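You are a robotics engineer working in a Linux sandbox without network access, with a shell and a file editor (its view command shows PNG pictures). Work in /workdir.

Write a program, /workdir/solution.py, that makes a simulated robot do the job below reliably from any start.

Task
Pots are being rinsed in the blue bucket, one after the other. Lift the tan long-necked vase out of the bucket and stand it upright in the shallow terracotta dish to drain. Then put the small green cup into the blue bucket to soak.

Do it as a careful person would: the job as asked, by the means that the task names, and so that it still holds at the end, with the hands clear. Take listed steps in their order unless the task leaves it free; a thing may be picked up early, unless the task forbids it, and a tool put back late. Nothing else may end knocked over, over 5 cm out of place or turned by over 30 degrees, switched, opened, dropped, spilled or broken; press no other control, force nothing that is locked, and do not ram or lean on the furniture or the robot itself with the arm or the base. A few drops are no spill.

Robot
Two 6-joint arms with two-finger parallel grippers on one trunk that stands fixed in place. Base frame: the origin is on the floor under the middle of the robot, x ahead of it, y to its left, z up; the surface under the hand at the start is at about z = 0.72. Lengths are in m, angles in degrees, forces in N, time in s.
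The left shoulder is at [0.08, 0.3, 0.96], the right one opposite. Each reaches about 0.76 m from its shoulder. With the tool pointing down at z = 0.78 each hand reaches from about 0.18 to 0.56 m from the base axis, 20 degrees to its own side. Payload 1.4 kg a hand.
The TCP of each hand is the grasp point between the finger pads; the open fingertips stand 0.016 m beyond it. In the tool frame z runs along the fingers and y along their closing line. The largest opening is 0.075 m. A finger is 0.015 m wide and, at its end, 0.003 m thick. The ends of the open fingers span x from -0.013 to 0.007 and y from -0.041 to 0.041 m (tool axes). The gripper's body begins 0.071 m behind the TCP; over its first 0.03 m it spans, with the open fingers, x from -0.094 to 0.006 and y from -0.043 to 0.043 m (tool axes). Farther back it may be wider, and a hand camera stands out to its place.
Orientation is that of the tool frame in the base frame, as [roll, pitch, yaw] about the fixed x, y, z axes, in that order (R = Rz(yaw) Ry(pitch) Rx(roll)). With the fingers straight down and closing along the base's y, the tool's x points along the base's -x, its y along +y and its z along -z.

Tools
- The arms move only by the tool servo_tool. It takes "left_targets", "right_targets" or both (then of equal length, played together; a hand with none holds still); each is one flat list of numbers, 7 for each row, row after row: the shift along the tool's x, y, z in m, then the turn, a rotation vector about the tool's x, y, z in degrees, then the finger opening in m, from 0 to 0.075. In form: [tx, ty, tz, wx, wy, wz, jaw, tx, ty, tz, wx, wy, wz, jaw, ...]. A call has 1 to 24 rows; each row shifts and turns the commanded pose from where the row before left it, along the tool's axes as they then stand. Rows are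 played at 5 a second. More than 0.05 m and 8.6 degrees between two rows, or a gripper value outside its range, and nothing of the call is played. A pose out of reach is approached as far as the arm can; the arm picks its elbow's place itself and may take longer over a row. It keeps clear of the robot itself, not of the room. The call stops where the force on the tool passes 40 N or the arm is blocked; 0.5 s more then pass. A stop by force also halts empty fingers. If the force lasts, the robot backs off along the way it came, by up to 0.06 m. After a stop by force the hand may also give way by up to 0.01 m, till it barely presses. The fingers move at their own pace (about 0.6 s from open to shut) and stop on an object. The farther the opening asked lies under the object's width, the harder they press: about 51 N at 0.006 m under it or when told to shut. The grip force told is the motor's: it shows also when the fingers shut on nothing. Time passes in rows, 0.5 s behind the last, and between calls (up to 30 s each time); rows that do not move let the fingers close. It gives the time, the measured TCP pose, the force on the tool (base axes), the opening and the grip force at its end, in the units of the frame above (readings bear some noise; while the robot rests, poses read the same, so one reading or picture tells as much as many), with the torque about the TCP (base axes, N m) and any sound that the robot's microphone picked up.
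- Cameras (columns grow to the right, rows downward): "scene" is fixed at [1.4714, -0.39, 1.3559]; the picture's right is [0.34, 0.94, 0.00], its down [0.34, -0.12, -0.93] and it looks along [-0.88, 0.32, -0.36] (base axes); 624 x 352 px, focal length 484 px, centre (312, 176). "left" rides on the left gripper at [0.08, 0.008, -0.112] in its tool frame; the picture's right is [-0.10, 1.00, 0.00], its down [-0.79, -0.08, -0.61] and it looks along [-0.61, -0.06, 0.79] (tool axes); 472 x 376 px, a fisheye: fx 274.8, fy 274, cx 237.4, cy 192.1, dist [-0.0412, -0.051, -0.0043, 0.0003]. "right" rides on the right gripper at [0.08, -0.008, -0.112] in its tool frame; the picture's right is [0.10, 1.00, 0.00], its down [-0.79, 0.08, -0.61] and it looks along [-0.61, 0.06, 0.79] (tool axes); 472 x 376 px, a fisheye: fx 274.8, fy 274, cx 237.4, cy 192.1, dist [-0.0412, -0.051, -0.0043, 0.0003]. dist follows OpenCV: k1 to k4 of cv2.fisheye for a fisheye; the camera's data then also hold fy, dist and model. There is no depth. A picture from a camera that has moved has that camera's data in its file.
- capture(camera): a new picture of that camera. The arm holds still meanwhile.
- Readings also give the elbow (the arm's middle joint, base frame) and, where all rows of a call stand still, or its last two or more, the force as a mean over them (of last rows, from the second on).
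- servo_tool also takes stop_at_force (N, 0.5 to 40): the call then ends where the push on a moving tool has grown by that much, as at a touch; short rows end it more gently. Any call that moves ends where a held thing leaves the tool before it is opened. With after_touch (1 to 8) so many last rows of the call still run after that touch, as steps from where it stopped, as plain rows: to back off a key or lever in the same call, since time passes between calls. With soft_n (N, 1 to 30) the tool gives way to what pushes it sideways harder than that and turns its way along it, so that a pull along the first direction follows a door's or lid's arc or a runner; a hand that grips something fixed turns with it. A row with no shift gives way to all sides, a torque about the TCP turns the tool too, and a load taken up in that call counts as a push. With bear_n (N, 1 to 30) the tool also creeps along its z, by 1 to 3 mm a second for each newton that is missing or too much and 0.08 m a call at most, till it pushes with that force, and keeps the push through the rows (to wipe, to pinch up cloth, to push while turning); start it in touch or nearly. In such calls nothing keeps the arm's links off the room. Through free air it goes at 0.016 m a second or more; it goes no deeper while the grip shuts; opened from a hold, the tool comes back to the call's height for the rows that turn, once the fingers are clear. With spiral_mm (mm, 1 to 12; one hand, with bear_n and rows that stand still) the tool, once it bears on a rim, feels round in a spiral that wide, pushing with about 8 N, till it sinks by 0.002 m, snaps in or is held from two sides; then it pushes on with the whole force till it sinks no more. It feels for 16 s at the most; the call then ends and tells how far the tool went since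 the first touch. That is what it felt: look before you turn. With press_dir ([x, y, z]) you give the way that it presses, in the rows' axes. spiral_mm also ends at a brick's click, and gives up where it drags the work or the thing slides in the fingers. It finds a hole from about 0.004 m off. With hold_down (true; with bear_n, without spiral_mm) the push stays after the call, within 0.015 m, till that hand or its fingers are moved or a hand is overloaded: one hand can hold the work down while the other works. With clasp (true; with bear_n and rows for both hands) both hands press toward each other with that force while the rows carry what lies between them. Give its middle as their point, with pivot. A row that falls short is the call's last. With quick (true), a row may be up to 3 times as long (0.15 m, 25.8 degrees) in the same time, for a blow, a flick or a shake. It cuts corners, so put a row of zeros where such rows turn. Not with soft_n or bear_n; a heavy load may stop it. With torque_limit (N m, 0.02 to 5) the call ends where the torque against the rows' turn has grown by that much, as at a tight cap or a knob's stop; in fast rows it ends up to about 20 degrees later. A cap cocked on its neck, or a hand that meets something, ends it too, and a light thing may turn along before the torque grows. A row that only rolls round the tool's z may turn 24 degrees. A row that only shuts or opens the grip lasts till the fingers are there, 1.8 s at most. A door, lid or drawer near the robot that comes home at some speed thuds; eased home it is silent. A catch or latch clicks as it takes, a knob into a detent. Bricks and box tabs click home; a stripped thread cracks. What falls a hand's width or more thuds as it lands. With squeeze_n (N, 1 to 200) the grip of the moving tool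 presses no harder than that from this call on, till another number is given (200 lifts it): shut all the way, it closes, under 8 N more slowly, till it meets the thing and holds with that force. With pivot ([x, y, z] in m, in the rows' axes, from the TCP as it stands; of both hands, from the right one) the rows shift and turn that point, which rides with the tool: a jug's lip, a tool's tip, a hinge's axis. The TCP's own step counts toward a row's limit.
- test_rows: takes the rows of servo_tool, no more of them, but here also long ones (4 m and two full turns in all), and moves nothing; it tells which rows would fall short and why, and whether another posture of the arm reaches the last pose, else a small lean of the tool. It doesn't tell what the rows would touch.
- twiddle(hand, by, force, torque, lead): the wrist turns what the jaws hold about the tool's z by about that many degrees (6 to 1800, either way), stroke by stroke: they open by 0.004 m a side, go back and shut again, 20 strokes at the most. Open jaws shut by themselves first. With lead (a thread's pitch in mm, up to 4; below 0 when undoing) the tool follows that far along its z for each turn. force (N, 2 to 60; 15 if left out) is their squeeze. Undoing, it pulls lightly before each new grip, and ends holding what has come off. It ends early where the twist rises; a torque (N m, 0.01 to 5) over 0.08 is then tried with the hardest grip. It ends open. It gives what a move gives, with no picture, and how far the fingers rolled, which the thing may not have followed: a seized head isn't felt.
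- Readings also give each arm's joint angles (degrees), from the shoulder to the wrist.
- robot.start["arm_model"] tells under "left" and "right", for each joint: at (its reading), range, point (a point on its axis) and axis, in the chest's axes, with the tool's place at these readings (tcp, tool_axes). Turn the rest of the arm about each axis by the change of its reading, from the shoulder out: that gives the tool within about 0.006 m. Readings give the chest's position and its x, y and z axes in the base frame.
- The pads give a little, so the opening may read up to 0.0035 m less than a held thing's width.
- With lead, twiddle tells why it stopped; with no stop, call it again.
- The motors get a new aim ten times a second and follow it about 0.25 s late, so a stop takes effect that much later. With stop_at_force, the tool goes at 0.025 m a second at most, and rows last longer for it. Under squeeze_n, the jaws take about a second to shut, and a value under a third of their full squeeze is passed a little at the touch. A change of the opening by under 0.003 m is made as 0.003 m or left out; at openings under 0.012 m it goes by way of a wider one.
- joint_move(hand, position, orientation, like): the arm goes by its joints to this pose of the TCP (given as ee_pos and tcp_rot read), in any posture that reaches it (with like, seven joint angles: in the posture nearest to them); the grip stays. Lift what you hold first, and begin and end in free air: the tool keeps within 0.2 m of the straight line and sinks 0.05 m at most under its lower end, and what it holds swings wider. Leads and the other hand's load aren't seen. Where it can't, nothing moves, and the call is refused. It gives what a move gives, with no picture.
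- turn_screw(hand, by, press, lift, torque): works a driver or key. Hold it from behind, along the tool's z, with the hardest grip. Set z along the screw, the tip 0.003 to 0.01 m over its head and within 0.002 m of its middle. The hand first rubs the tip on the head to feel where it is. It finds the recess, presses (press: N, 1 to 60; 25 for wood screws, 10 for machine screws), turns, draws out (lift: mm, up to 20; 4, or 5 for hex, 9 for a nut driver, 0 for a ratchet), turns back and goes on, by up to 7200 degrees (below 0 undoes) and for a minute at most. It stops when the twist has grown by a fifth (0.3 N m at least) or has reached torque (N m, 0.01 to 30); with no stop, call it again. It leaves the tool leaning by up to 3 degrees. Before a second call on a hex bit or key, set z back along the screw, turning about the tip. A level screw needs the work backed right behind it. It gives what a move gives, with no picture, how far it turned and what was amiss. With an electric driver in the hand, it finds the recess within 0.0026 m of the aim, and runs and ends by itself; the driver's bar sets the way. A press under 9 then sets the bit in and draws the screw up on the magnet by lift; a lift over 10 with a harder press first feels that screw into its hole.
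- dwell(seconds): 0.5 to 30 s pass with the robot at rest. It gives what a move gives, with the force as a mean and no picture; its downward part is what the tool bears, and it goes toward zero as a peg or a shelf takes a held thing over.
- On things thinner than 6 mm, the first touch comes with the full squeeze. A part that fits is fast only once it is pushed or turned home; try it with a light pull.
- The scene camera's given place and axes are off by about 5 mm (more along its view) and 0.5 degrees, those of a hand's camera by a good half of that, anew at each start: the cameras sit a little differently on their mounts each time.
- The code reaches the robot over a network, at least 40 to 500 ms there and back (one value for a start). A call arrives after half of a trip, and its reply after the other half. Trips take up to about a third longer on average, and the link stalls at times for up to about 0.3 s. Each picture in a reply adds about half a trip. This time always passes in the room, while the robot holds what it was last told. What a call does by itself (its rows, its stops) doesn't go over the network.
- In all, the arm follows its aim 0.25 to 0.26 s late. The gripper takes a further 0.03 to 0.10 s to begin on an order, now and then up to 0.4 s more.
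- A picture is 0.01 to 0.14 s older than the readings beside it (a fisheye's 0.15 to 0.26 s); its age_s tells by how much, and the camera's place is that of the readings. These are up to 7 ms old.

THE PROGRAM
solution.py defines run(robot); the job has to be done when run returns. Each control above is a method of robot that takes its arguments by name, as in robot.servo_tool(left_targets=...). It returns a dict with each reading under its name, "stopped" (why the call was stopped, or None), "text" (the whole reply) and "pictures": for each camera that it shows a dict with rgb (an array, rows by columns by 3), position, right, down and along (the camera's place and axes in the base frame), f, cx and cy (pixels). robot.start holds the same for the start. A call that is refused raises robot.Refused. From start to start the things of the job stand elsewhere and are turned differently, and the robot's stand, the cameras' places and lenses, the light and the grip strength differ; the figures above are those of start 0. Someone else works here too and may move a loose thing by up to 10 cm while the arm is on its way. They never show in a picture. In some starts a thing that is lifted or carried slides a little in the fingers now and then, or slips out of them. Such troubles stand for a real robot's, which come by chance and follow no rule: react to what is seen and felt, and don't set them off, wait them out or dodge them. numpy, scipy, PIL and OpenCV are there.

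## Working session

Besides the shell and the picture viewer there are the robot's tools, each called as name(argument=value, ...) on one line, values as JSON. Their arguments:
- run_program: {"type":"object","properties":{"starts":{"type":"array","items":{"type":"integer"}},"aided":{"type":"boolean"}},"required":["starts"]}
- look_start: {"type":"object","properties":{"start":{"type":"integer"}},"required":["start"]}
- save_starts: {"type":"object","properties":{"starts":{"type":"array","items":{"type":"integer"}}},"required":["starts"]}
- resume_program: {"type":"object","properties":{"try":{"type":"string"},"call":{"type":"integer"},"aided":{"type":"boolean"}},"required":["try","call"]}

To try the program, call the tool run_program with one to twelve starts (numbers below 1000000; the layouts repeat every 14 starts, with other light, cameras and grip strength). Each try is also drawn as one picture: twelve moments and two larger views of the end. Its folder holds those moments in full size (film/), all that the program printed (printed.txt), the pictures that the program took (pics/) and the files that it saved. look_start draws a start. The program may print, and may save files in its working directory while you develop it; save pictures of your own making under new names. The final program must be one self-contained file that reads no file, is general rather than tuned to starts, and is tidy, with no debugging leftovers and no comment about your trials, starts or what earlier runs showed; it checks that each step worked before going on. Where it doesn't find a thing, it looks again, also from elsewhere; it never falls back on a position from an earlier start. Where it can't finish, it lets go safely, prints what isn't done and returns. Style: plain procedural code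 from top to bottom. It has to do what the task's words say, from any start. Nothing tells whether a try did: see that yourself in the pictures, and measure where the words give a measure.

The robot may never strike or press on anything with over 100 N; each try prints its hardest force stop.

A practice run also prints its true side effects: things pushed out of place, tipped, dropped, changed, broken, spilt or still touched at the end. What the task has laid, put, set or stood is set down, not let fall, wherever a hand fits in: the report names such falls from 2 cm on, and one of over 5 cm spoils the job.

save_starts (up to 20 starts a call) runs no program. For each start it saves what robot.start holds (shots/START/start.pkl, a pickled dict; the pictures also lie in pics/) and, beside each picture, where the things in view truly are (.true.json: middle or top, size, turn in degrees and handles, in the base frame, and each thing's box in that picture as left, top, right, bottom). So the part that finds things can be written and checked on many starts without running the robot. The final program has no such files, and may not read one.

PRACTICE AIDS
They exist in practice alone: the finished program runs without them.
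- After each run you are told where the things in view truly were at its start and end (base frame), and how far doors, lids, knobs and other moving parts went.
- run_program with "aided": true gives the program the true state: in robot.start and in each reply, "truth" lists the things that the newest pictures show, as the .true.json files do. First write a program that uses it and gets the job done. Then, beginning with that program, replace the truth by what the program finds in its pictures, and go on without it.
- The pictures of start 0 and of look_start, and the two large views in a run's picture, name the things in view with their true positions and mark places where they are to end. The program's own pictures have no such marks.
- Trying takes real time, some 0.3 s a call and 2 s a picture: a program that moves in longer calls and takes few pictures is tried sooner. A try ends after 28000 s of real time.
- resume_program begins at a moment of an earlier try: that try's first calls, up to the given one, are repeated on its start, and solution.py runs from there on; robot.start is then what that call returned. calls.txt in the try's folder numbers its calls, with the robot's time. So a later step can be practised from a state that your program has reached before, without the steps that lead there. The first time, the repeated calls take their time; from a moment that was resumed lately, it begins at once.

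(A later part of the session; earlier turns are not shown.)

View /workdir/dev/z.png

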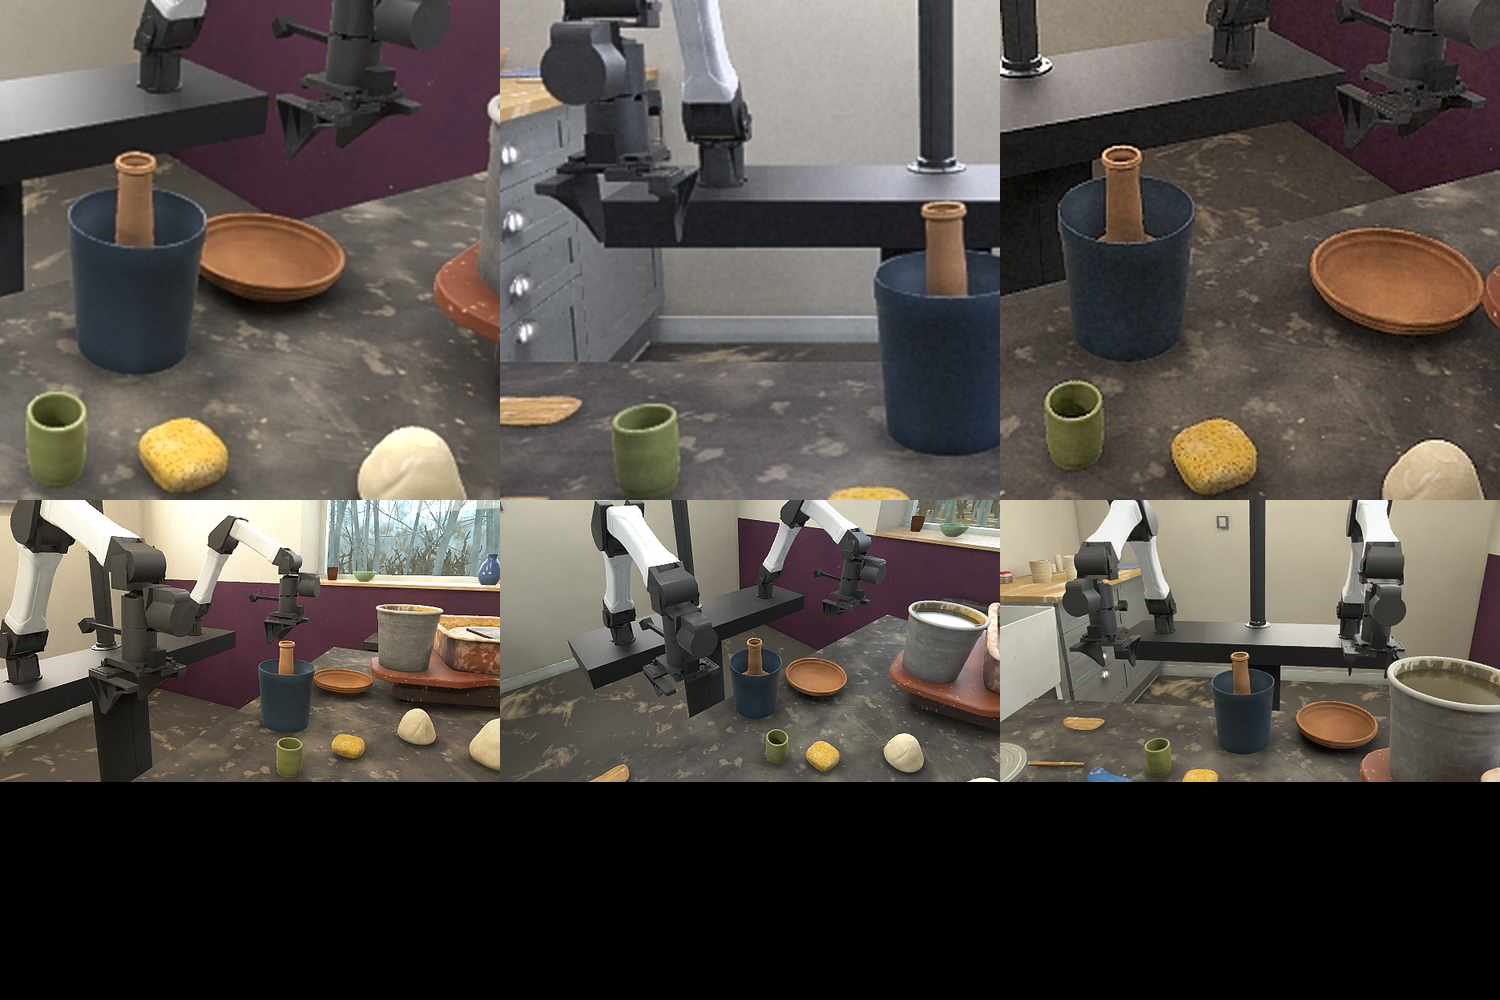

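View /workdir/dev/z2.png

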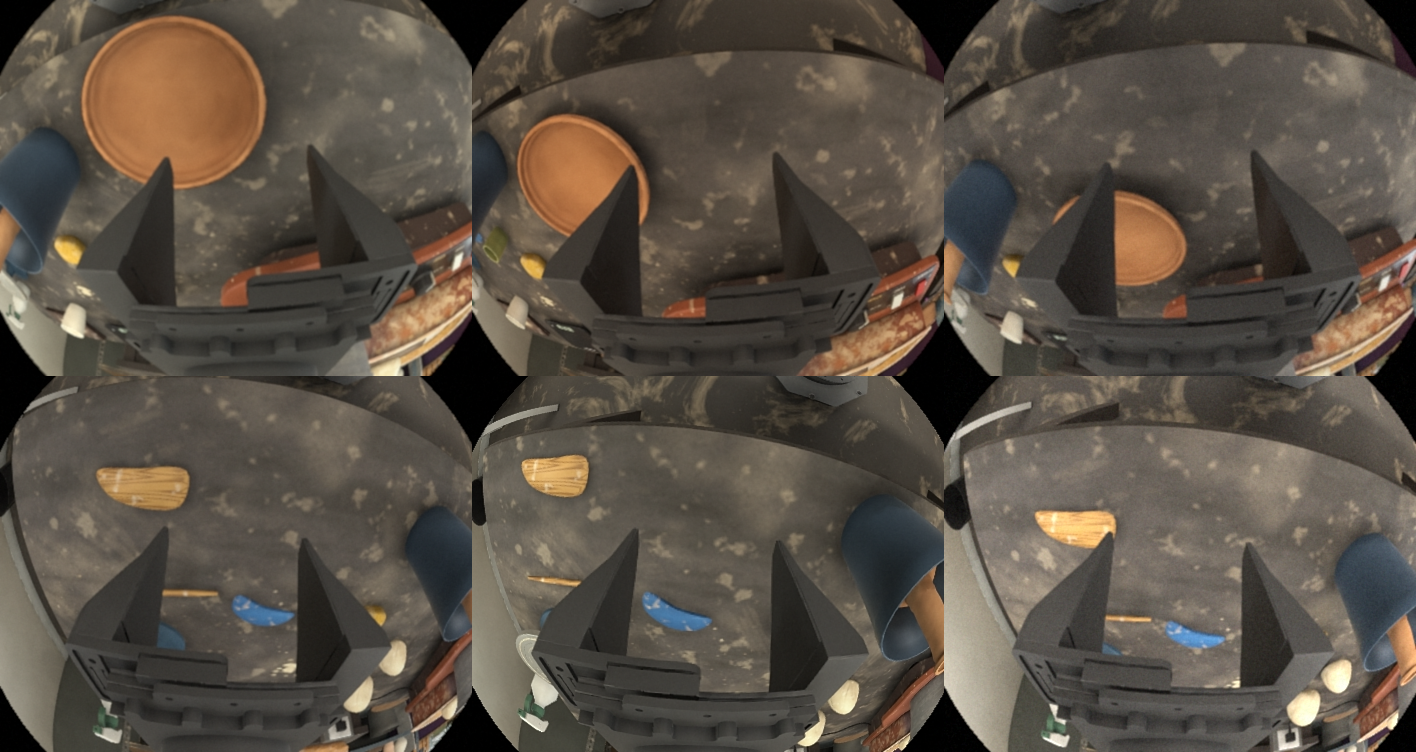

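```bash
cd /workdir; cat > dev/kin.py <<'EOF'
import numpy as np, pickle
from scipy.spatial.transform import Rotation as Rot
from scipy.optimize import least_squares
def fk(model,q,chest=np.array([0,0,0.96]),pts=False):
    R=np.eye(3); t=np.zeros(3); P=[]
    for at,p,a,qi in zip(model['at'],model['point'],model['axis'],q):
        a=np.array(a); p=np.array(p)
        P.append(R@p+t+chest)
        if not a.any(): continue
        Ri=Rot.from_rotvec(a/np.linalg.norm(a)*np.radians(qi-at)).as_matrix()
        t=R@(p-Ri@p)+t; R=R@Ri
    out=(R@np.array(model['tcp'])+t+chest, R@np.array(model['tool_axes']).T)
    return out+(P,) if pts else out
def ori(heading,tilt):
    h,t=np.radians([heading,tilt])
    z=np.array([np.cos(h)*np.sin(t),np.sin(h)*np.sin(t),-np.cos(t)])
    y=np.array([-np.sin(h),np.cos(h),0])
    return np.column_stack([np.cross(y,z),y,z])
def ik(model,p,R,q0=None):
    idx=[0,1,3,4,5,6]
    rg=np.array(model['range'])[idx]
    q0=np.array(model['at'] if q0 is None else q0)
    def res(x):
        q=q0.copy(); q[idx]=x
        pp,RR=fk(model,q)
        return np.r_[(pp-p)*1000,Rot.from_matrix(R.T@RR).as_rotvec()*300]
    s=least_squares(res,np.clip(q0[idx],rg[:,0]+.1,rg[:,1]-.1),bounds=(rg[:,0],rg[:,1]))
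    q=q0.copy(); q[idx]=s.x
    return q,np.linalg.norm(s.fun)
if __name__=='__main__':
    d=pickle.load(open('shots/0/start.pkl','rb'))
    m=d['arm_model']['left']
    for z in (0.775,0.83,0.91,0.96,1.09,1.12):
        print('z',z)
        for tilt in (0,15,25,30,35,40,45,55,65,75,90):
            ok=[]
            for r in np.arange(0.24,0.85,0.01):
                q,e=ik(m,np.array([0.06+r,0.3,z]),ori(0,tilt))
                if e<1 and q[3]>12: ok.append(r)
            print('   tilt',tilt,'r %.2f..%.2f'%(min(ok),max(ok)) if ok else None)
EOF
python3 dev/kin.py
```

```text
z 0.775
   tilt 0 r 0.24..0.49
   tilt 15 r 0.24..0.55
   tilt 25 r 0.24..0.59
   tilt 30 r 0.24..0.61
   tilt 35 r 0.24..0.63
   tilt 40 r 0.24..0.65
   tilt 45 r 0.25..0.67
   tilt 55 r 0.28..0.70
   tilt 65 r 0.35..0.73
   tilt 75 r 0.45..0.75
   tilt 90 r 0.58..0.75
z 0.83
   tilt 0 r 0.24..0.48
   tilt 15 r 0.24..0.54
   tilt 25 r 0.24..0.58
   tilt 30 r 0.24..0.60
   tilt 35 r 0.24..0.63
   tilt 40 r 0.24..0.65
   tilt 45 r 0.24..0.67
   tilt 55 r 0.27..0.70
   tilt 65 r 0.31..0.73
   tilt 75 r 0.38..0.75
   tilt 90 r 0.54..0.77
z 0.91
   tilt 0 r 0.24..0.44
   tilt 15 r 0.24..0.51
   tilt 25 r 0.24..0.56
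   tilt 30 r 0.24..0.58
   tilt 35 r 0.24..0.60
   tilt 40 r 0.24..0.63
   tilt 45 r 0.24..0.65
   tilt 55 r 0.24..0.69
   tilt 65 r 0.24..0.72
   tilt 75 r 0.31..0.75
   tilt 90 r 0.45..0.77
z 0.96
   tilt 0 r 0.24..0.40
   tilt 15 r 0.24..0.49
   tilt 25 r 0.24..0.54
   tilt 30 r 0.24..0.56
   tilt 35 r 0.24..0.58
   tilt 40 r 0.24..0.61
   tilt 45 r 0.24..0.63
   tilt 55 r 0.24..0.67
   tilt 65 r 0.24..0.71
   tilt 75 r 0.24..0.74
   tilt 90 r 0.34..0.77
z 1.09
   tilt 0 None
   tilt 15 r 0.24..0.31
   tilt 25 r 0.24..0.43
   tilt 30 r 0.24..0.47
   tilt 35 r 0.24..0.50
   tilt 40 r 0.24..0.52
   tilt 45 r 0.24..0.55
   tilt 55 r 0.24..0.61
   tilt 65 r 0.24..0.65
   tilt 75 r 0.24..0.70
   tilt 90 r 0.24..0.74
z 1.12
   tilt 0 None
   tilt 15 None
   tilt 25 r 0.24..0.38
   tilt 30 r 0.24..0.43
   tilt 35 r 0.24..0.47
   tilt 40 r 0.24..0.50
   tilt 45 r 0.24..0.52
   tilt 55 r 0.24..0.58
   tilt 65 r 0.24..0.63
   tilt 75 r 0.24..0.68
   tilt 90 r 0.24..0.73
```

```bash
cd /workdir; cat > dev/base.py <<'EOF'
import numpy as np, pickle, time
from scipy.spatial.transform import Rotation as Rot
LOG=[]
def ori(heading,tilt):
    h,t=np.radians([heading,tilt])
    z=np.array([np.cos(h)*np.sin(t),np.sin(h)*np.sin(t),-np.cos(t)])
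    y=np.array([-np.sin(h),np.cos(h),0])
    return np.column_stack([np.cross(y,z),y,z])
def pose(r,h):
    return np.array(r[h+'_ee_pos']),Rot.from_euler('xyz',r[h+'_tcp_rot'],degrees=True).as_matrix()
def rows(p0,R0,p1,R1,jaw,step=0.03,turn=6,hold=0):
    w=Rot.from_matrix(R0.T@R1).as_rotvec()
    n=int(max(1,np.ceil(np.linalg.norm(p1-p0)/step),np.ceil(np.degrees(np.linalg.norm(w))/turn)))
    out=[];R=R0
    for i in range(n):
        out.append([*(R.T@(p1-p0)/n),*np.degrees(w/n),jaw]); R=R@Rot.from_rotvec(w/n).as_matrix()
    out+=[[0]*6+[jaw]]*hold
    return out
CMD={}
ST={}
def go(robot,h,p,R,jaw,step=0.03,turn=6,hold=0,tag='',**kw):
    p=np.array(p,float)
    rs=rows(*CMD[h],p,R,jaw,step,turn,hold)
    for i in range(0,len(rs),24):
        r=robot.servo_tool(**{h+'_targets':[float(v) for x in rs[i:i+24] for v in x]},**kw)
        if r['stopped']: break
    CMD[h]=(p,R)
    pm,Rm=pose(r,h)
    print(tag,h,'t',r['t'],'cmd',p.round(4),'err mm',((pm-p)*1000).round(1),'rot err',np.degrees(Rot.from_matrix(Rm@R.T).as_rotvec()).round(1),'F',r[h+'_wrist_force'],'T',r[h+'_wrist_torque'],'open',r[h+'_opening'],r[h+'_grip_force'],'stopped',r['stopped'],list(r['pictures']))
    ST['r']=r
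    return r
def cap(robot,c,tag=''):
    r=robot.capture(camera=c); r=dict(r); r['tag']=tag; LOG.append(r); return r
def save():
    pickle.dump(LOG,open('log.pkl','wb'))
def truth(r):
    return {t['name']:t for t in r['truth']}
EOF
cat > dev/t1.py <<'EOF'
def run(robot):
    s=robot.start
    print(type(s['truth']), str(s['truth'])[:300])
    for h in ('left','right'): CMD[h]=pose(s,h)
    T=truth(s)
    v=np.array(T['long-necked vase']['centre'])
    for i in range(3):
        r=go(robot,'left',*CMD['left'],0.075,tag='zero')
    print(r['text']); print(r.keys())
    d=v[:2]-[0.06,0.3]; hd=np.degrees(np.arctan2(d[1],d[0])); u=np.r_[d/np.linalg.norm(d),0]
    R=ori(hd,60)
    g=np.array([v[0],v[1],0.915])
    go(robot,'left',g-0.14*u+[0,0,0.09],R,0.075,tag='pre')
    for i in range(3):
        r=go(robot,'left',*CMD['left'],0.075,tag='zero')
    cap(robot,'left');cap(robot,'scene')
    go(robot,'left',g-0.08*u+[0,0,0.045],R,0.075,tag='pre2')
    cap(robot,'left');cap(robot,'scene')
    go(robot,'left',g-0.04*u+[0,0,0.02],R,0.075,tag='pre3')
    cap(robot,'left')
    go(robot,'left',g,R,0.075,tag='at')
    r=cap(robot,'left');cap(robot,'scene')
    print(r['text'])
    c=np.array(T['green cup']['centre'])
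    d=c[:2]-[0.06,-0.3]; hd=np.degrees(np.arctan2(d[1],d[0])); u=np.r_[d/np.linalg.norm(d),0]
    R=ori(hd,35)
    g=np.array([c[0],c[1],0.775])
    go(robot,'right',g-0.06*u+[0,0,0.12],R,0.075,tag='pre')
    cap(robot,'right');cap(robot,'scene')
    go(robot,'right',g-0.03*u+[0,0,0.06],R,0.075,tag='pre')
    cap(robot,'right');cap(robot,'scene')
    save()
EOF
cat dev/base.py dev/t1.py > solution.py
```

```text
(no output)
```

run_program(starts=[2], aided=true)

```text
start 2: the program ran to its end; ended at 19 s after 23 calls; force stops 0; side effects: none; picture: runs/002_start2/film.png
truly, at the start (base frame, m): long-necked vase middle [0.45, 0.017, 0.829], turned -90.0 degrees; terracotta dish middle [0.404, 0.234, 0.74], turned -30.0 degrees; green cup middle [0.583, -0.138, 0.751], turned -8.0 degrees; small slop tub middle [0.45, 0.019, 0.795], turned -90.0 degrees; wooden rib middle [0.433, -0.4, 0.723], turned -90.0 degrees; wooden modeling stick middle [0.595, -0.391, 0.724], turned -85.0 degrees; water pail middle [0.678, 0.358, 0.907], turned -90.0 degrees; rubber kidney rib middle [0.629, -0.233, 0.723], turned -110.0 degrees; banding wheel head middle [0.73, -0.421, 0.796], turned to -0.0 degrees (shut 0.0, open 360.0); wheel speed knob middle [0.672, 0.565, 0.836], turned to 0.0 degrees (shut 0.0, open 200.0); throwing sponge middle [0.63, -0.04, 0.732]; banding wheel middle [0.73, -0.421, 0.749], turned -90.0 degrees; small porcelain lump middle [0.75, 0.101, 0.75]; wheel direction switch middle [0.653, 0.647, 0.828], turned to 14.0 degrees (shut 14.0, open -14.0)
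truly, at the end (base frame, m): long-necked vase middle [0.45, 0.017, 0.829], turned -90.0 degrees; terracotta dish middle [0.404, 0.234, 0.74], turned -30.0 degrees; green cup middle [0.583, -0.138, 0.751], turned -8.0 degrees; small slop tub middle [0.45, 0.019, 0.795], turned -90.0 degrees; rubber kidney rib middle [0.629, -0.233, 0.723], turned -110.0 degrees; throwing sponge middle [0.63, -0.04, 0.732]; wooden modeling stick middle [0.595, -0.391, 0.724], turned -85.0 degrees; wooden rib middle [0.433, -0.4, 0.723], turned -90.0 degrees; banding wheel head middle [0.73, -0.421, 0.796], turned to -0.0 degrees (shut 0.0, open 360.0); small porcelain lump middle [0.75, 0.101, 0.75]; banding wheel middle [0.73, -0.421, 0.749], turned -90.0 degrees; bisque beaker middle [0.93, -0.251, 0.765], turned -90.0 degrees; water pail middle [0.678, 0.358, 0.907], turned -90.0 degrees; large porcelain lump middle [0.911, 0.079, 0.757]
truly, parts that move: banding wheel head turns from 0 (shut) to 360 (open) degrees: -0 at the start, -0 to -0 on the way, -0 at the end; wheel speed knob turns from 0 (shut) to 200 (open) degrees: 0 at the start, 0 to 0 on the way, 0 at the end; wheel direction switch turns from 14 (shut) to -14 (open) degrees: 14 at the start, 14 to 14 on the way, 14 at the end
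90.4, -0.3]
left_elbow: [0.198, 0.3011, 1.1959]
right_ee_pos: [0.3946, -0.3031, 0.8845]
right_tcp_rot: [-179.6, -0.6, 180.0]
right_wrist_force: [-0.1, 0.5, 0.4]
right_mean force: [0.14, -0.2, -0.07]
right_wrist_torque: [0.01, -0.04, -0.01]
right_opening: 0.0751
right_grip_force: 0.1
right_joint angles: [-0.3, 26.8, 0.0, 93.3, 60.5, 90.4, -0.3]
right_elbow: [0.1988, -0.3011, 1.196]
left joints allow a turn about the tool's z of: [120.0, -120.0]
chest position: [0.0002, 0.0001, 0.9599]
chest axes: [[1.0, 0.0, 0.0], [0.0, 1.0, 0.0], [0.0, 0.0, 1.0]]
dict_keys(['stopped', 'text', 't', 'left_ee_pos', 'left_tcp_rot', 'left_wrist_force', 'left_mean force', 'left_wrist_torque', 'left_opening', 'left_grip_force', 'left_joint angles', 'left_elbow', 'right_ee_pos', 'right_tcp_rot', 'right_wrist_force', 'right_mean force', 'right_wrist_torque', 'right_opening', 'right_grip_force', 'right_joint angles', 'right_elbow', "left joints allow a turn about the tool's z of", 'chest position', 'chest axes', 'truth', 'pictures'])
pre left t 5.8 cmd [0.3367 0.0992 1.005 ] err mm [0.5 0.3 0.8] rot err [-0.1  0.7  0.1] F [3.8, -1.7, 3.5] T [0.05, 0.08, -0.08] open 0.0751 0.2 stopped None []
zero left t 6.7 cmd [0.3367 0.0992 1.005 ] err mm [0.4 0.3 0.7] rot err [-0.1  0.7 -0. ] F [1.8, -0.8, 1.5] T [-0.02, 0.06, -0.03] open 0.0751 0.1 stopped None []
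zero left t 7.7 cmd [0.3367 0.0992 1.005 ] err mm [0.4 0.3 0.7] rot err [-0.1  0.7 -0. ] F [3.0, -0.6, 1.2] T [0.02, 0.04, -0.06] open 0.0751 0.1 stopped None []
zero left t 8.6 cmd [0.3367 0.0992 1.005 ] err mm [0.3 0.3 0.6] rot err [-0.1  0.7 -0. ] F [2.1, -0.1, 1.1] T [0.04, 0.04, 0.0] open 0.0751 0.0 stopped None []
pre2 left t 10.5 cmd [0.3853 0.064  0.96  ] err mm [-4.6  2.3 -3.7] rot err [0.3 1.  0.1] F [-3.1, 2.8, -0.9] T [0.05, 0.14, -0.03] open 0.0751 0.1 stopped None []
pre3 left t 12.2 cmd [0.4176 0.0405 0.935 ] err mm [-3.6  1.7 -1.4] rot err [0.  0.8 0.1] F [-4.9, 3.7, -1.0] T [0.03, 0.13, 0.05] open 0.0751 0.0 stopped None []
at left t 13.6 cmd [0.45  0.017 0.915] err mm [-3.9  1.9 -0.8] rot err [-0.   0.8  0.2] F [-4.1, 2.9, 0.7] T [0.04, 0.1, 0.02] open 0.0751 0.1 stopped None []
taken
pre right t 16.4 cmd [ 0.5257 -0.1558  0.895 ] err mm [-2.4 -2.5  1.5] rot err [ 0.2  0.7 -0.3] F [-0.7, -0.6, 1.1] T [0.02, 0.15, -0.02] open 0.0751 0.0 stopped None []
pre right t 18.3 cmd [ 0.5543 -0.1469  0.835 ] err mm [-4.1 -1.8  1.5] rot err [ 0.2  0.7 -0.2] F [-6.3, -2.5, 0.4] T [0.09, 0.09, 0.01] open 0.0751 0.0 stopped None []
```

```bash
cd /workdir; ls -R runs/002_start2 | head -50; head -c 1500 runs/002_start2/printed.txt; cat runs/002_start2/calls.txt | cut -c1-200; cat > dev/sheet.py <<'EOF'
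import sys,glob
from PIL import Image, ImageDraw
def sheet(files,out,cols=3,scale=1.0):
    ims=[Image.open(f).convert('RGB') for f in files]
    w=int(max(i.width for i in ims)*scale); h=int(max(i.height for i in ims)*scale)
    W=Image.new('RGB',(w*cols,h*((len(ims)+cols-1)//cols)))
    for j,(im,f) in enumerate(zip(ims,files)):
        im=im.resize((int(im.width*scale),int(im.height*scale)),Image.LANCZOS)
        ImageDraw.Draw(im).text((4,4),f.split('/')[-1],fill=(255,255,0))
        W.paste(im,(w*(j%cols),h*(j//cols)))
    W.save(out)
if __name__=='__main__':
    sheet(sys.argv[4:],sys.argv[1],int(sys.argv[2]),float(sys.argv[3]))
EOF
python3 dev/sheet.py dev/z.png 3 1 runs/002_start2/pics/*left.png runs/002_start2/pics/*right.png; python3 dev/sheet.py dev/z2.png 2 1 runs/002_start2/pics/*scene.png
```

```text
runs/002_start2:
calls.txt
film
film.png
log.pkl
pics
printed.txt
solution.py

runs/002_start2/film:
00_0s.png
01_6s.png
02_6s.png
03_9s.png
04_11s.png
05_11s.png
06_14s.png
07_14s.png
08_17s.png
09_19s.png
10_19s.png
11_19s.png

runs/002_start2/pics:
000_left.json
000_left.png
000_right.json
000_right.png
000_scene.json
000_scene.png
009_left.json
009_left.png
010_scene.json
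010_scene.png
012_left.json
012_left.png
013_scene.json
013_scene.png
015_left.json
015_left.png
017_left.json
017_left.png
018_scene.json
018_scene.png
020_right.json
020_right.png
021_scene.json
021_scene.png
023_right.json
023_right.png
<class 'list'> [{'name': 'long-necked vase', 'centre': [0.45, 0.017, 0.829], 'size': [0.112, 0.112, 0.208], 'yaw': -90.0, 'tilt': 2, 'foot_top_z': [0.722, 0.936]}, {'name': 'terracotta dish', 'centre': [0.404, 0.234, 0.74], 'size': [0.188, 0.188, 0.04], 'yaw': -30.0, 'tilt': 0, 'foot_top_z': [0.72, 0.76]}, {'name'
zero left t 0.9 cmd [0.3967 0.3031 0.8852] err mm [0.  0.3 0. ] rot err [0. 0. 0.] F [-0.4, 0.2, -0.1] T [0.04, 0.03, 0.03] open 0.0751 0.2 stopped None []
zero left t 1.8 cmd [0.3967 0.3031 0.8852] err mm [0.  0.3 0. ] rot err [0. 0. 0.] F [0.7, -0.8, 1.1] T [0.03, -0.02, 0.04] open 0.0751 0.0 stopped None []
zero left t 2.7 cmd [0.3967 0.3031 0.8852] err mm [0.  0.3 0. ] rot err [0. 0. 0.] F [0.2, -0.5, 0.2] T [0.04, 0.0, 0.01] open 0.0751 0.0 stopped None []
t: 2.7
left_ee_pos: [0.3967, 0.3034, 0.8852]
left_tcp_rot: [179.6, 0.1, 180.0]
left_wrist_force: [0.2, -0.5, 0.2]
left_mean force: [0.41, -0.03, 0.02]
left_wrist_torque: [0.04, 0.0, 0.01]
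left_opening: 0.0751
left_grip_force: 0.0
left_joint angles: [-0.4, 26.7, 0.0, 93.3, 60.0, 90.4, -0.3]
left_elbow: [0.198, 0.3011, 1.1959]
right_ee_pos: [0.3946, -0.3031, 0.8845]
right_tcp_rot: [-179.6, -0.6, 180.0]
right_wrist_force: [-0.1, 0.5, 0.4]
right_mean force: [0.14, -0.2, -0.07]
right_wrist_torque: [0.01, -0.04, -0.01]
right_opening: 0.0751
right_grip_force: 0.1
right_joint angles: [-0.3, 26.8, 0.0, 93.3, 60.5, 90.4, -0.3]
right_elbow: [0.1988, -0.3011, 1.196]
left joints allow a turn about the tool's z of: [120.0,1 0.9 s servo_tool
2 1.8 s servo_tool
3 2.7 s servo_tool
4 5.8 s servo_tool
5 6.7 s servo_tool
6 7.7 s servo_tool
7 8.6 s servo_tool
8 8.8 s capture
9 9.1 s capture
10 10.5 s servo_tool
11 10.7 s capture
12 11.0 s capture
13 12.2 s servo_tool
14 12.4 s capture
15 13.6 s servo_tool
16 13.8 s capture
17 14.1 s capture
18 16.4 s servo_tool
19 16.6 s capture
20 16.9 s capture
21 18.3 s servo_tool
22 18.5 s capture
23 18.8 s capture
```

View /workdir/dev/z.png

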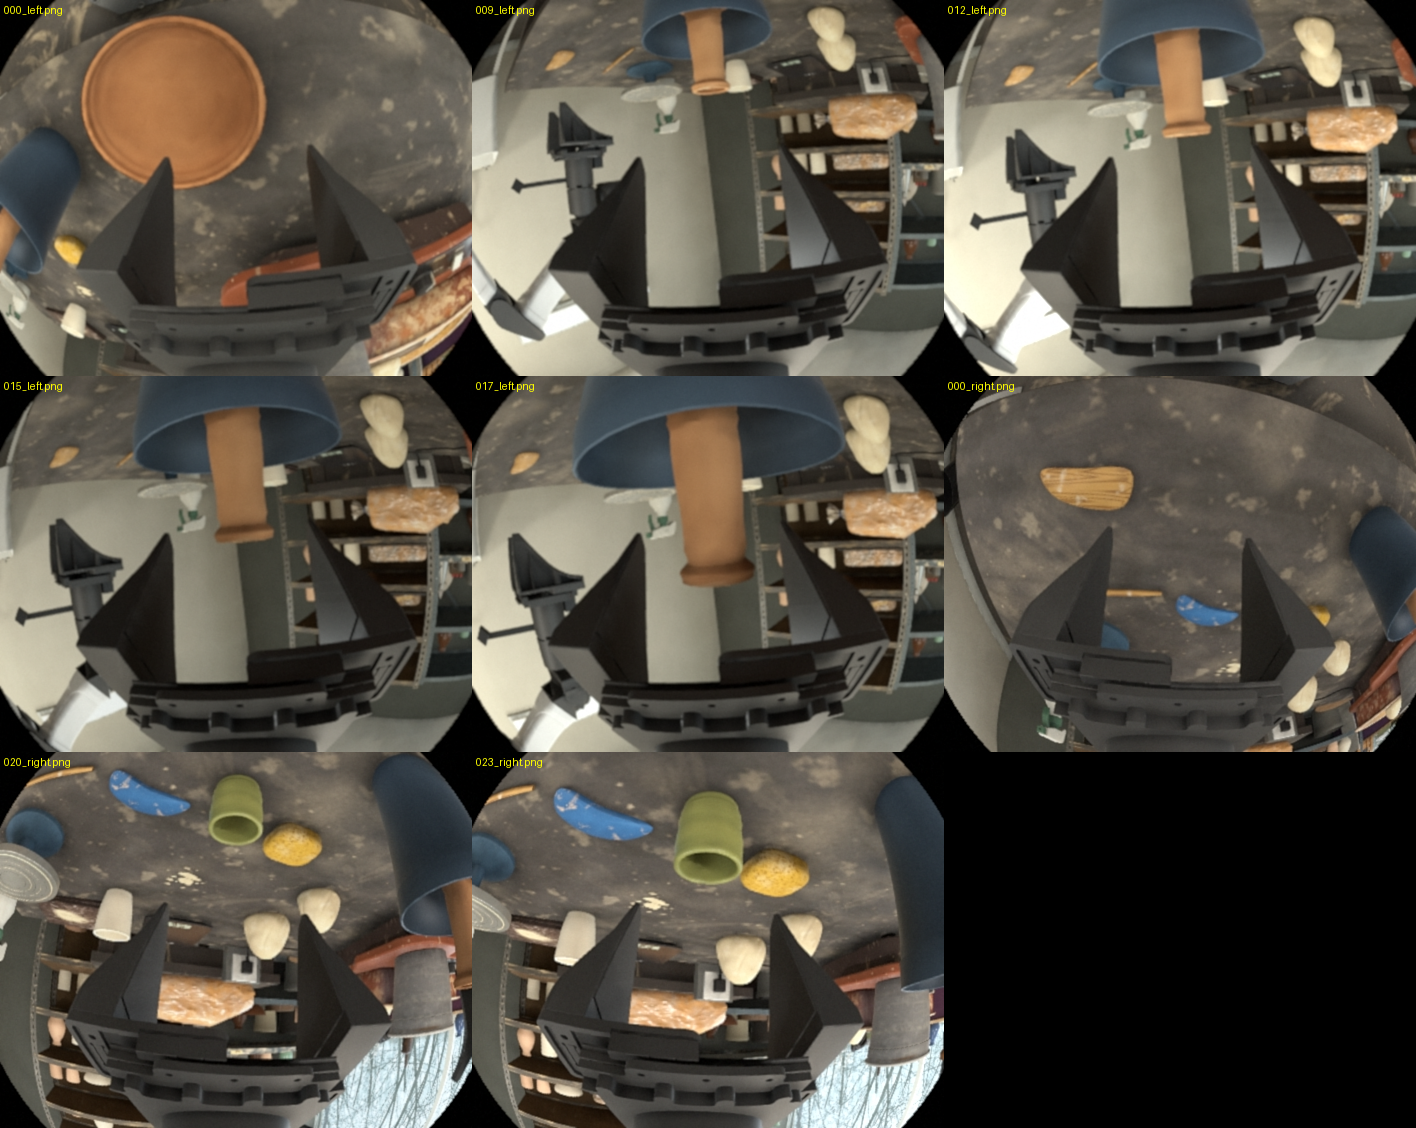

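View /workdir/dev/z2.png

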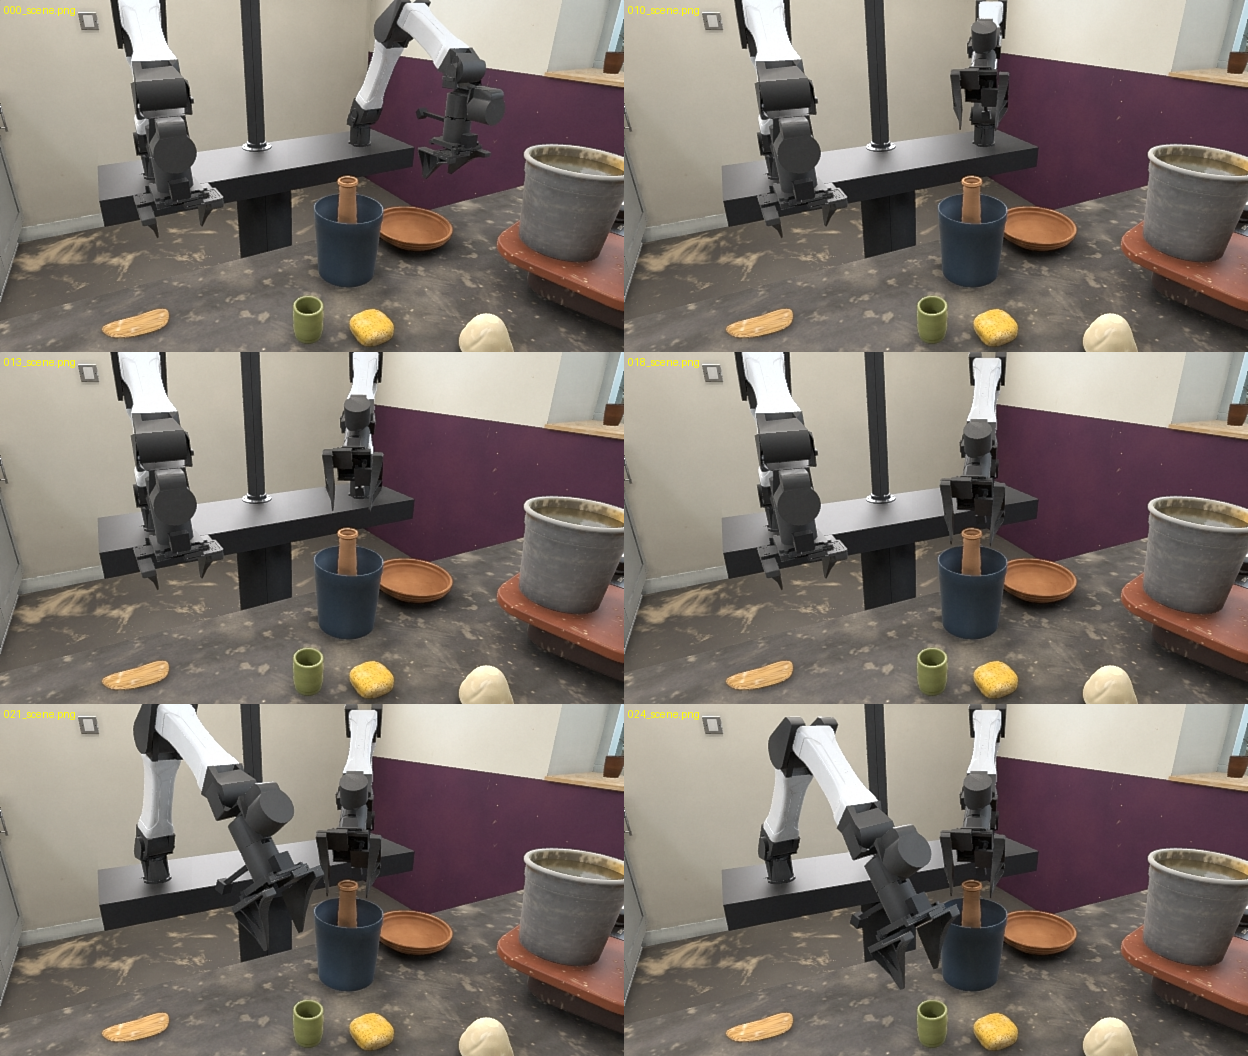

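```bash
cd /workdir; cat >> dev/base.py <<'EOF'
def show(r,names=('long-necked vase','small slop tub','terracotta dish','green cup')):
    T=truth(r)
    print('     ',' | '.join(f"{n.split()[-1]} {T[n]['centre']} t{T[n]['tilt']} z{T[n]['foot_top_z'][0]}" for n in names if n in T), [l for l in r['text'].split('\n') if 'sound' in l or 'heard' in l])
def radial(p,h):
    d=np.array(p[:2])-[0.06,0.3 if h=='left' else -0.3]
    return np.degrees(np.arctan2(d[1],d[0])), np.r_[d/np.linalg.norm(d),0]
Z=np.array([0,0,1.])
EOF
cat > dev/t2.py <<'EOF'
def run(robot):
    s=robot.start
    for h in ('left','right'): CMD[h]=pose(s,h)
    home=dict(CMD)
    T=truth(s)
    v=np.array(T['long-necked vase']['centre'])
    hd,u=radial(v,'left')
    R=ori(hd,60)
    g=np.array([v[0],v[1],0.915])+0.004*u
    go(robot,'left',g-0.10*u+[0,0,0.06],R,0.075,tag='pre')
    go(robot,'left',g,R,0.075,tag='at',step=0.02)
    cap(robot,'left')
    r=go(robot,'left',g,R,0.0,tag='shut',hold=3); show(cap(robot,'left'))
    for dz in (0.02,0.06,0.10,0.14,0.18):
        r=go(robot,'left',g+dz*Z,R,0.0,tag='lift',step=0.015,hold=2); show(r)
    cap(robot,'left');show(cap(robot,'scene'))
    dish=np.array(T['terracotta dish']['centre'])
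    hd,u=radial(dish,'left'); R=ori(hd,60)
    g=np.array([dish[0],dish[1],0.915])+0.004*u
    r=go(robot,'left',g+0.18*Z,R,0.0,tag='over',step=0.02,turn=3,hold=2); show(r)
    cap(robot,'left');cap(robot,'scene')
    r=go(robot,'left',g+0.05*Z,R,0.0,tag='down',step=0.02,hold=2); show(r)
    cap(robot,'left');show(cap(robot,'scene'))
    for dz in (0.04,0.03,0.02,0.015,0.01,0.005,0,-0.005):
        r=go(robot,'left',g+dz*Z,R,0.0,tag='down',step=0.01,hold=2); show(r)
    r=go(robot,'left',*CMD['left'],0.075,tag='open',hold=3); show(r)
    cap(robot,'left')
    r=go(robot,'left',g-0.08*u+0.06*Z,R,0.075,tag='back'); show(r)
    cap(robot,'left');show(cap(robot,'scene'))
    c=np.array(T['green cup']['centre'])
    hd,u=radial(c,'right')
    R=ori(hd,30)
    g=np.array([c[0],c[1],0.775])
    go(robot,'right',g-0.03*u+[0,0,0.12],R,0.075,tag='pre')
    go(robot,'right',g,R,0.075,tag='at',step=0.02)
    cap(robot,'right');show(cap(robot,'scene'))
    r=go(robot,'right',g,R,0.0,tag='shut',hold=3); show(cap(robot,'right'))
    r=go(robot,'right',g-0.03*u+0.19*Z,R,0.0,tag='lift'); show(cap(robot,'right'))
    b=np.array(truth(cap(robot,'scene'))['small slop tub']['centre'])
    hd,u=radial(b,'right');R=ori(hd,30)
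    g=np.array([b[0],b[1],0.775])+0.008*u
    r=go(robot,'right',g+0.19*Z,R,0.0,tag='over'); show(cap(robot,'right'));cap(robot,'scene')
    for dz in (0.14,0.10,0.06,0.04,0.03,0.02,0.01,0.0,-0.005):
        r=go(robot,'right',g+dz*Z,R,0.0,tag='down',step=0.01,hold=2); show(r)
        if dz in (0.14,0.10,0.06,0.02,-0.005): cap(robot,'right');cap(robot,'scene')
    r=go(robot,'right',*CMD['right'],0.06,tag='open',hold=3); show(r)
    r=go(robot,'right',g+0.19*Z,R,0.06,tag='up',step=0.02); show(cap(robot,'right'));cap(robot,'scene')
    save()
EOF
cat dev/base.py dev/t2.py > solution.py
```

```text
(no output)
```

run_program(starts=[2], aided=true)

```text
start 2: the program ran to its end; ended at 75 s after 66 calls; force stops 0; side effects: none; picture: runs/003_start2/film.png
truly, at the start (base frame, m): long-necked vase middle [0.45, 0.017, 0.829], turned -90.0 degrees; terracotta dish middle [0.404, 0.234, 0.74], turned -30.0 degrees; green cup middle [0.583, -0.138, 0.751], turned -8.0 degrees; small slop tub middle [0.45, 0.019, 0.795], turned -90.0 degrees; wooden rib middle [0.433, -0.4, 0.723], turned -90.0 degrees; wooden modeling stick middle [0.595, -0.391, 0.724], turned -85.0 degrees; water pail middle [0.678, 0.358, 0.907], turned -90.0 degrees; rubber kidney rib middle [0.629, -0.233, 0.723], turned -110.0 degrees; banding wheel head middle [0.73, -0.421, 0.796], turned to -0.0 degrees (shut 0.0, open 360.0); wheel speed knob middle [0.672, 0.565, 0.836], turned to 0.0 degrees (shut 0.0, open 200.0); throwing sponge middle [0.63, -0.04, 0.732]; banding wheel middle [0.73, -0.421, 0.749], turned -90.0 degrees; small porcelain lump middle [0.75, 0.101, 0.75]; wheel direction switch middle [0.653, 0.647, 0.828], turned to 14.0 degrees (shut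 14.0, open -14.0)
truly, at the end (base frame, m): long-necked vase middle [0.399, 0.237, 0.831], turned -64.0 degrees; terracotta dish middle [0.404, 0.234, 0.74], turned -29.0 degrees; green cup middle [0.443, 0.021, 0.755], turned -172.0 degrees; small slop tub middle [0.432, 0.008, 0.795], turned -92.0 degrees; throwing sponge middle [0.63, -0.04, 0.732]; small porcelain lump middle [0.75, 0.101, 0.75]; water pail middle [0.678, 0.358, 0.907], turned -90.0 degrees; rubber kidney rib middle [0.629, -0.233, 0.723], turned -110.0 degrees
truly, parts that move: banding wheel head turns from 0 (shut) to 360 (open) degrees: -0 at the start, -0 to -0 on the way, -0 at the end; wheel speed knob turns from 0 (shut) to 200 (open) degrees: 0 at the start, 0 to 0 on the way, 0 at the end; wheel direction switch turns from 14 (shut) to -14 (open) degrees: 14 at the start, 14 to 14 on the way, 14 at the end
 | cup [0.454, 0.027, 0.807] t1 z0.776 []
down right t 61.7 cmd [0.4562 0.0241 0.815 ] err mm [-3.2 -1.2  1.4] rot err [-0.4  0.7  0.1] F [-1.0, -0.7, 0.5] T [0.0, 0.04, 0.02] open 0.0488 57.6 stopped None []
      vase [0.399, 0.237, 0.831] t0 z0.727 | tub [0.45, 0.019, 0.795] t0 z0.72 | dish [0.404, 0.234, 0.74] t0 z0.72 | cup [0.454, 0.027, 0.787] t1 z0.755 []
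down right t 63.2 cmd [0.4562 0.0241 0.805 ] err mm [-2.9 -1.2  2.1] rot err [-0.2  0.6  0. ] F [0.2, 0.8, 0.6] T [-0.01, 0.09, 0.0] open 0.0488 57.0 stopped None []
      vase [0.399, 0.237, 0.831] t0 z0.727 | tub [0.45, 0.019, 0.795] t0 z0.72 | dish [0.404, 0.234, 0.74] t0 z0.72 | cup [0.454, 0.027, 0.778] t1 z0.746 []
down right t 64.7 cmd [0.4562 0.0241 0.795 ] err mm [-3.1 -1.5  2. ] rot err [-0.2  0.6  0. ] F [-0.7, -1.0, 0.6] T [-0.03, 0.09, -0.01] open 0.0488 57.3 stopped None []
      vase [0.399, 0.237, 0.831] t0 z0.727 | tub [0.45, 0.019, 0.795] t0 z0.72 | dish [0.404, 0.234, 0.74] t0 z0.72 | cup [0.454, 0.027, 0.768] t1 z0.737 []
down right t 66.8 cmd [0.4562 0.0241 0.785 ] err mm [-2.2 -0.6  3.7] rot err [-0.1  0.4  0. ] F [-1.1, -1.6, 1.8] T [-0.02, 0.09, -0.01] open 0.0488 56.9 stopped None []
      vase [0.399, 0.237, 0.831] t0 z0.727 | tub [0.45, 0.019, 0.795] t0 z0.72 | dish [0.404, 0.234, 0.74] t0 z0.72 []
down right t 68.3 cmd [0.4562 0.0241 0.775 ] err mm [ 1.4  3.  11. ] rot err [ 0.7 -0.6  0. ] F [-0.8, -0.4, 1.8] T [0.01, -0.01, 0.0] open 0.0488 57.0 stopped None []
      vase [0.399, 0.237, 0.831] t0 z0.727 | tub [0.449, 0.021, 0.795] t0 z0.72 | dish [0.404, 0.234, 0.74] t0 z0.72 []
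down right t 69.6 cmd [0.4562 0.0241 0.77  ] err mm [ 3.6  4.8 15.4] rot err [ 1.3 -1.2  0.1] F [-1.1, -0.9, 4.2] T [0.11, -0.08, -0.03] open 0.0488 57.1 stopped None []
      vase [0.399, 0.237, 0.831] t0 z0.727 | tub [0.449, 0.022, 0.795] t0 z0.72 | dish [0.404, 0.234, 0.74] t0 z0.72 []
open right t 72.0 cmd [0.4562 0.0241 0.77  ] err mm [ 8.5  9.  17.7] rot err [ 2.4 -2.4  0.1] F [-0.8, -0.9, 4.3] T [0.17, -0.14, 0.03] open 0.0577 0.0 stopped None []
      vase [0.399, 0.237, 0.831] t0 z0.727 | tub [0.454, 0.026, 0.797] t2 z0.719 | dish [0.404, 0.234, 0.74] t0 z0.72 []
up right t 74.7 cmd [0.4562 0.0241 0.965 ] err mm [ -0.1  -0.3 -10.3] rot err [-0.3  0.9  0.3] F [-0.7, -1.5, -2.6] T [0.05, -0.03, 0.05] open 0.0599 0.1 stopped None []
      vase [0.399, 0.237, 0.831] t0 z0.727 | tub [0.432, 0.008, 0.795] t0 z0.72 | dish [0.404, 0.234, 0.74] t0 z0.72 | cup [0.443, 0.021, 0.755] t0 z0.724 []
```

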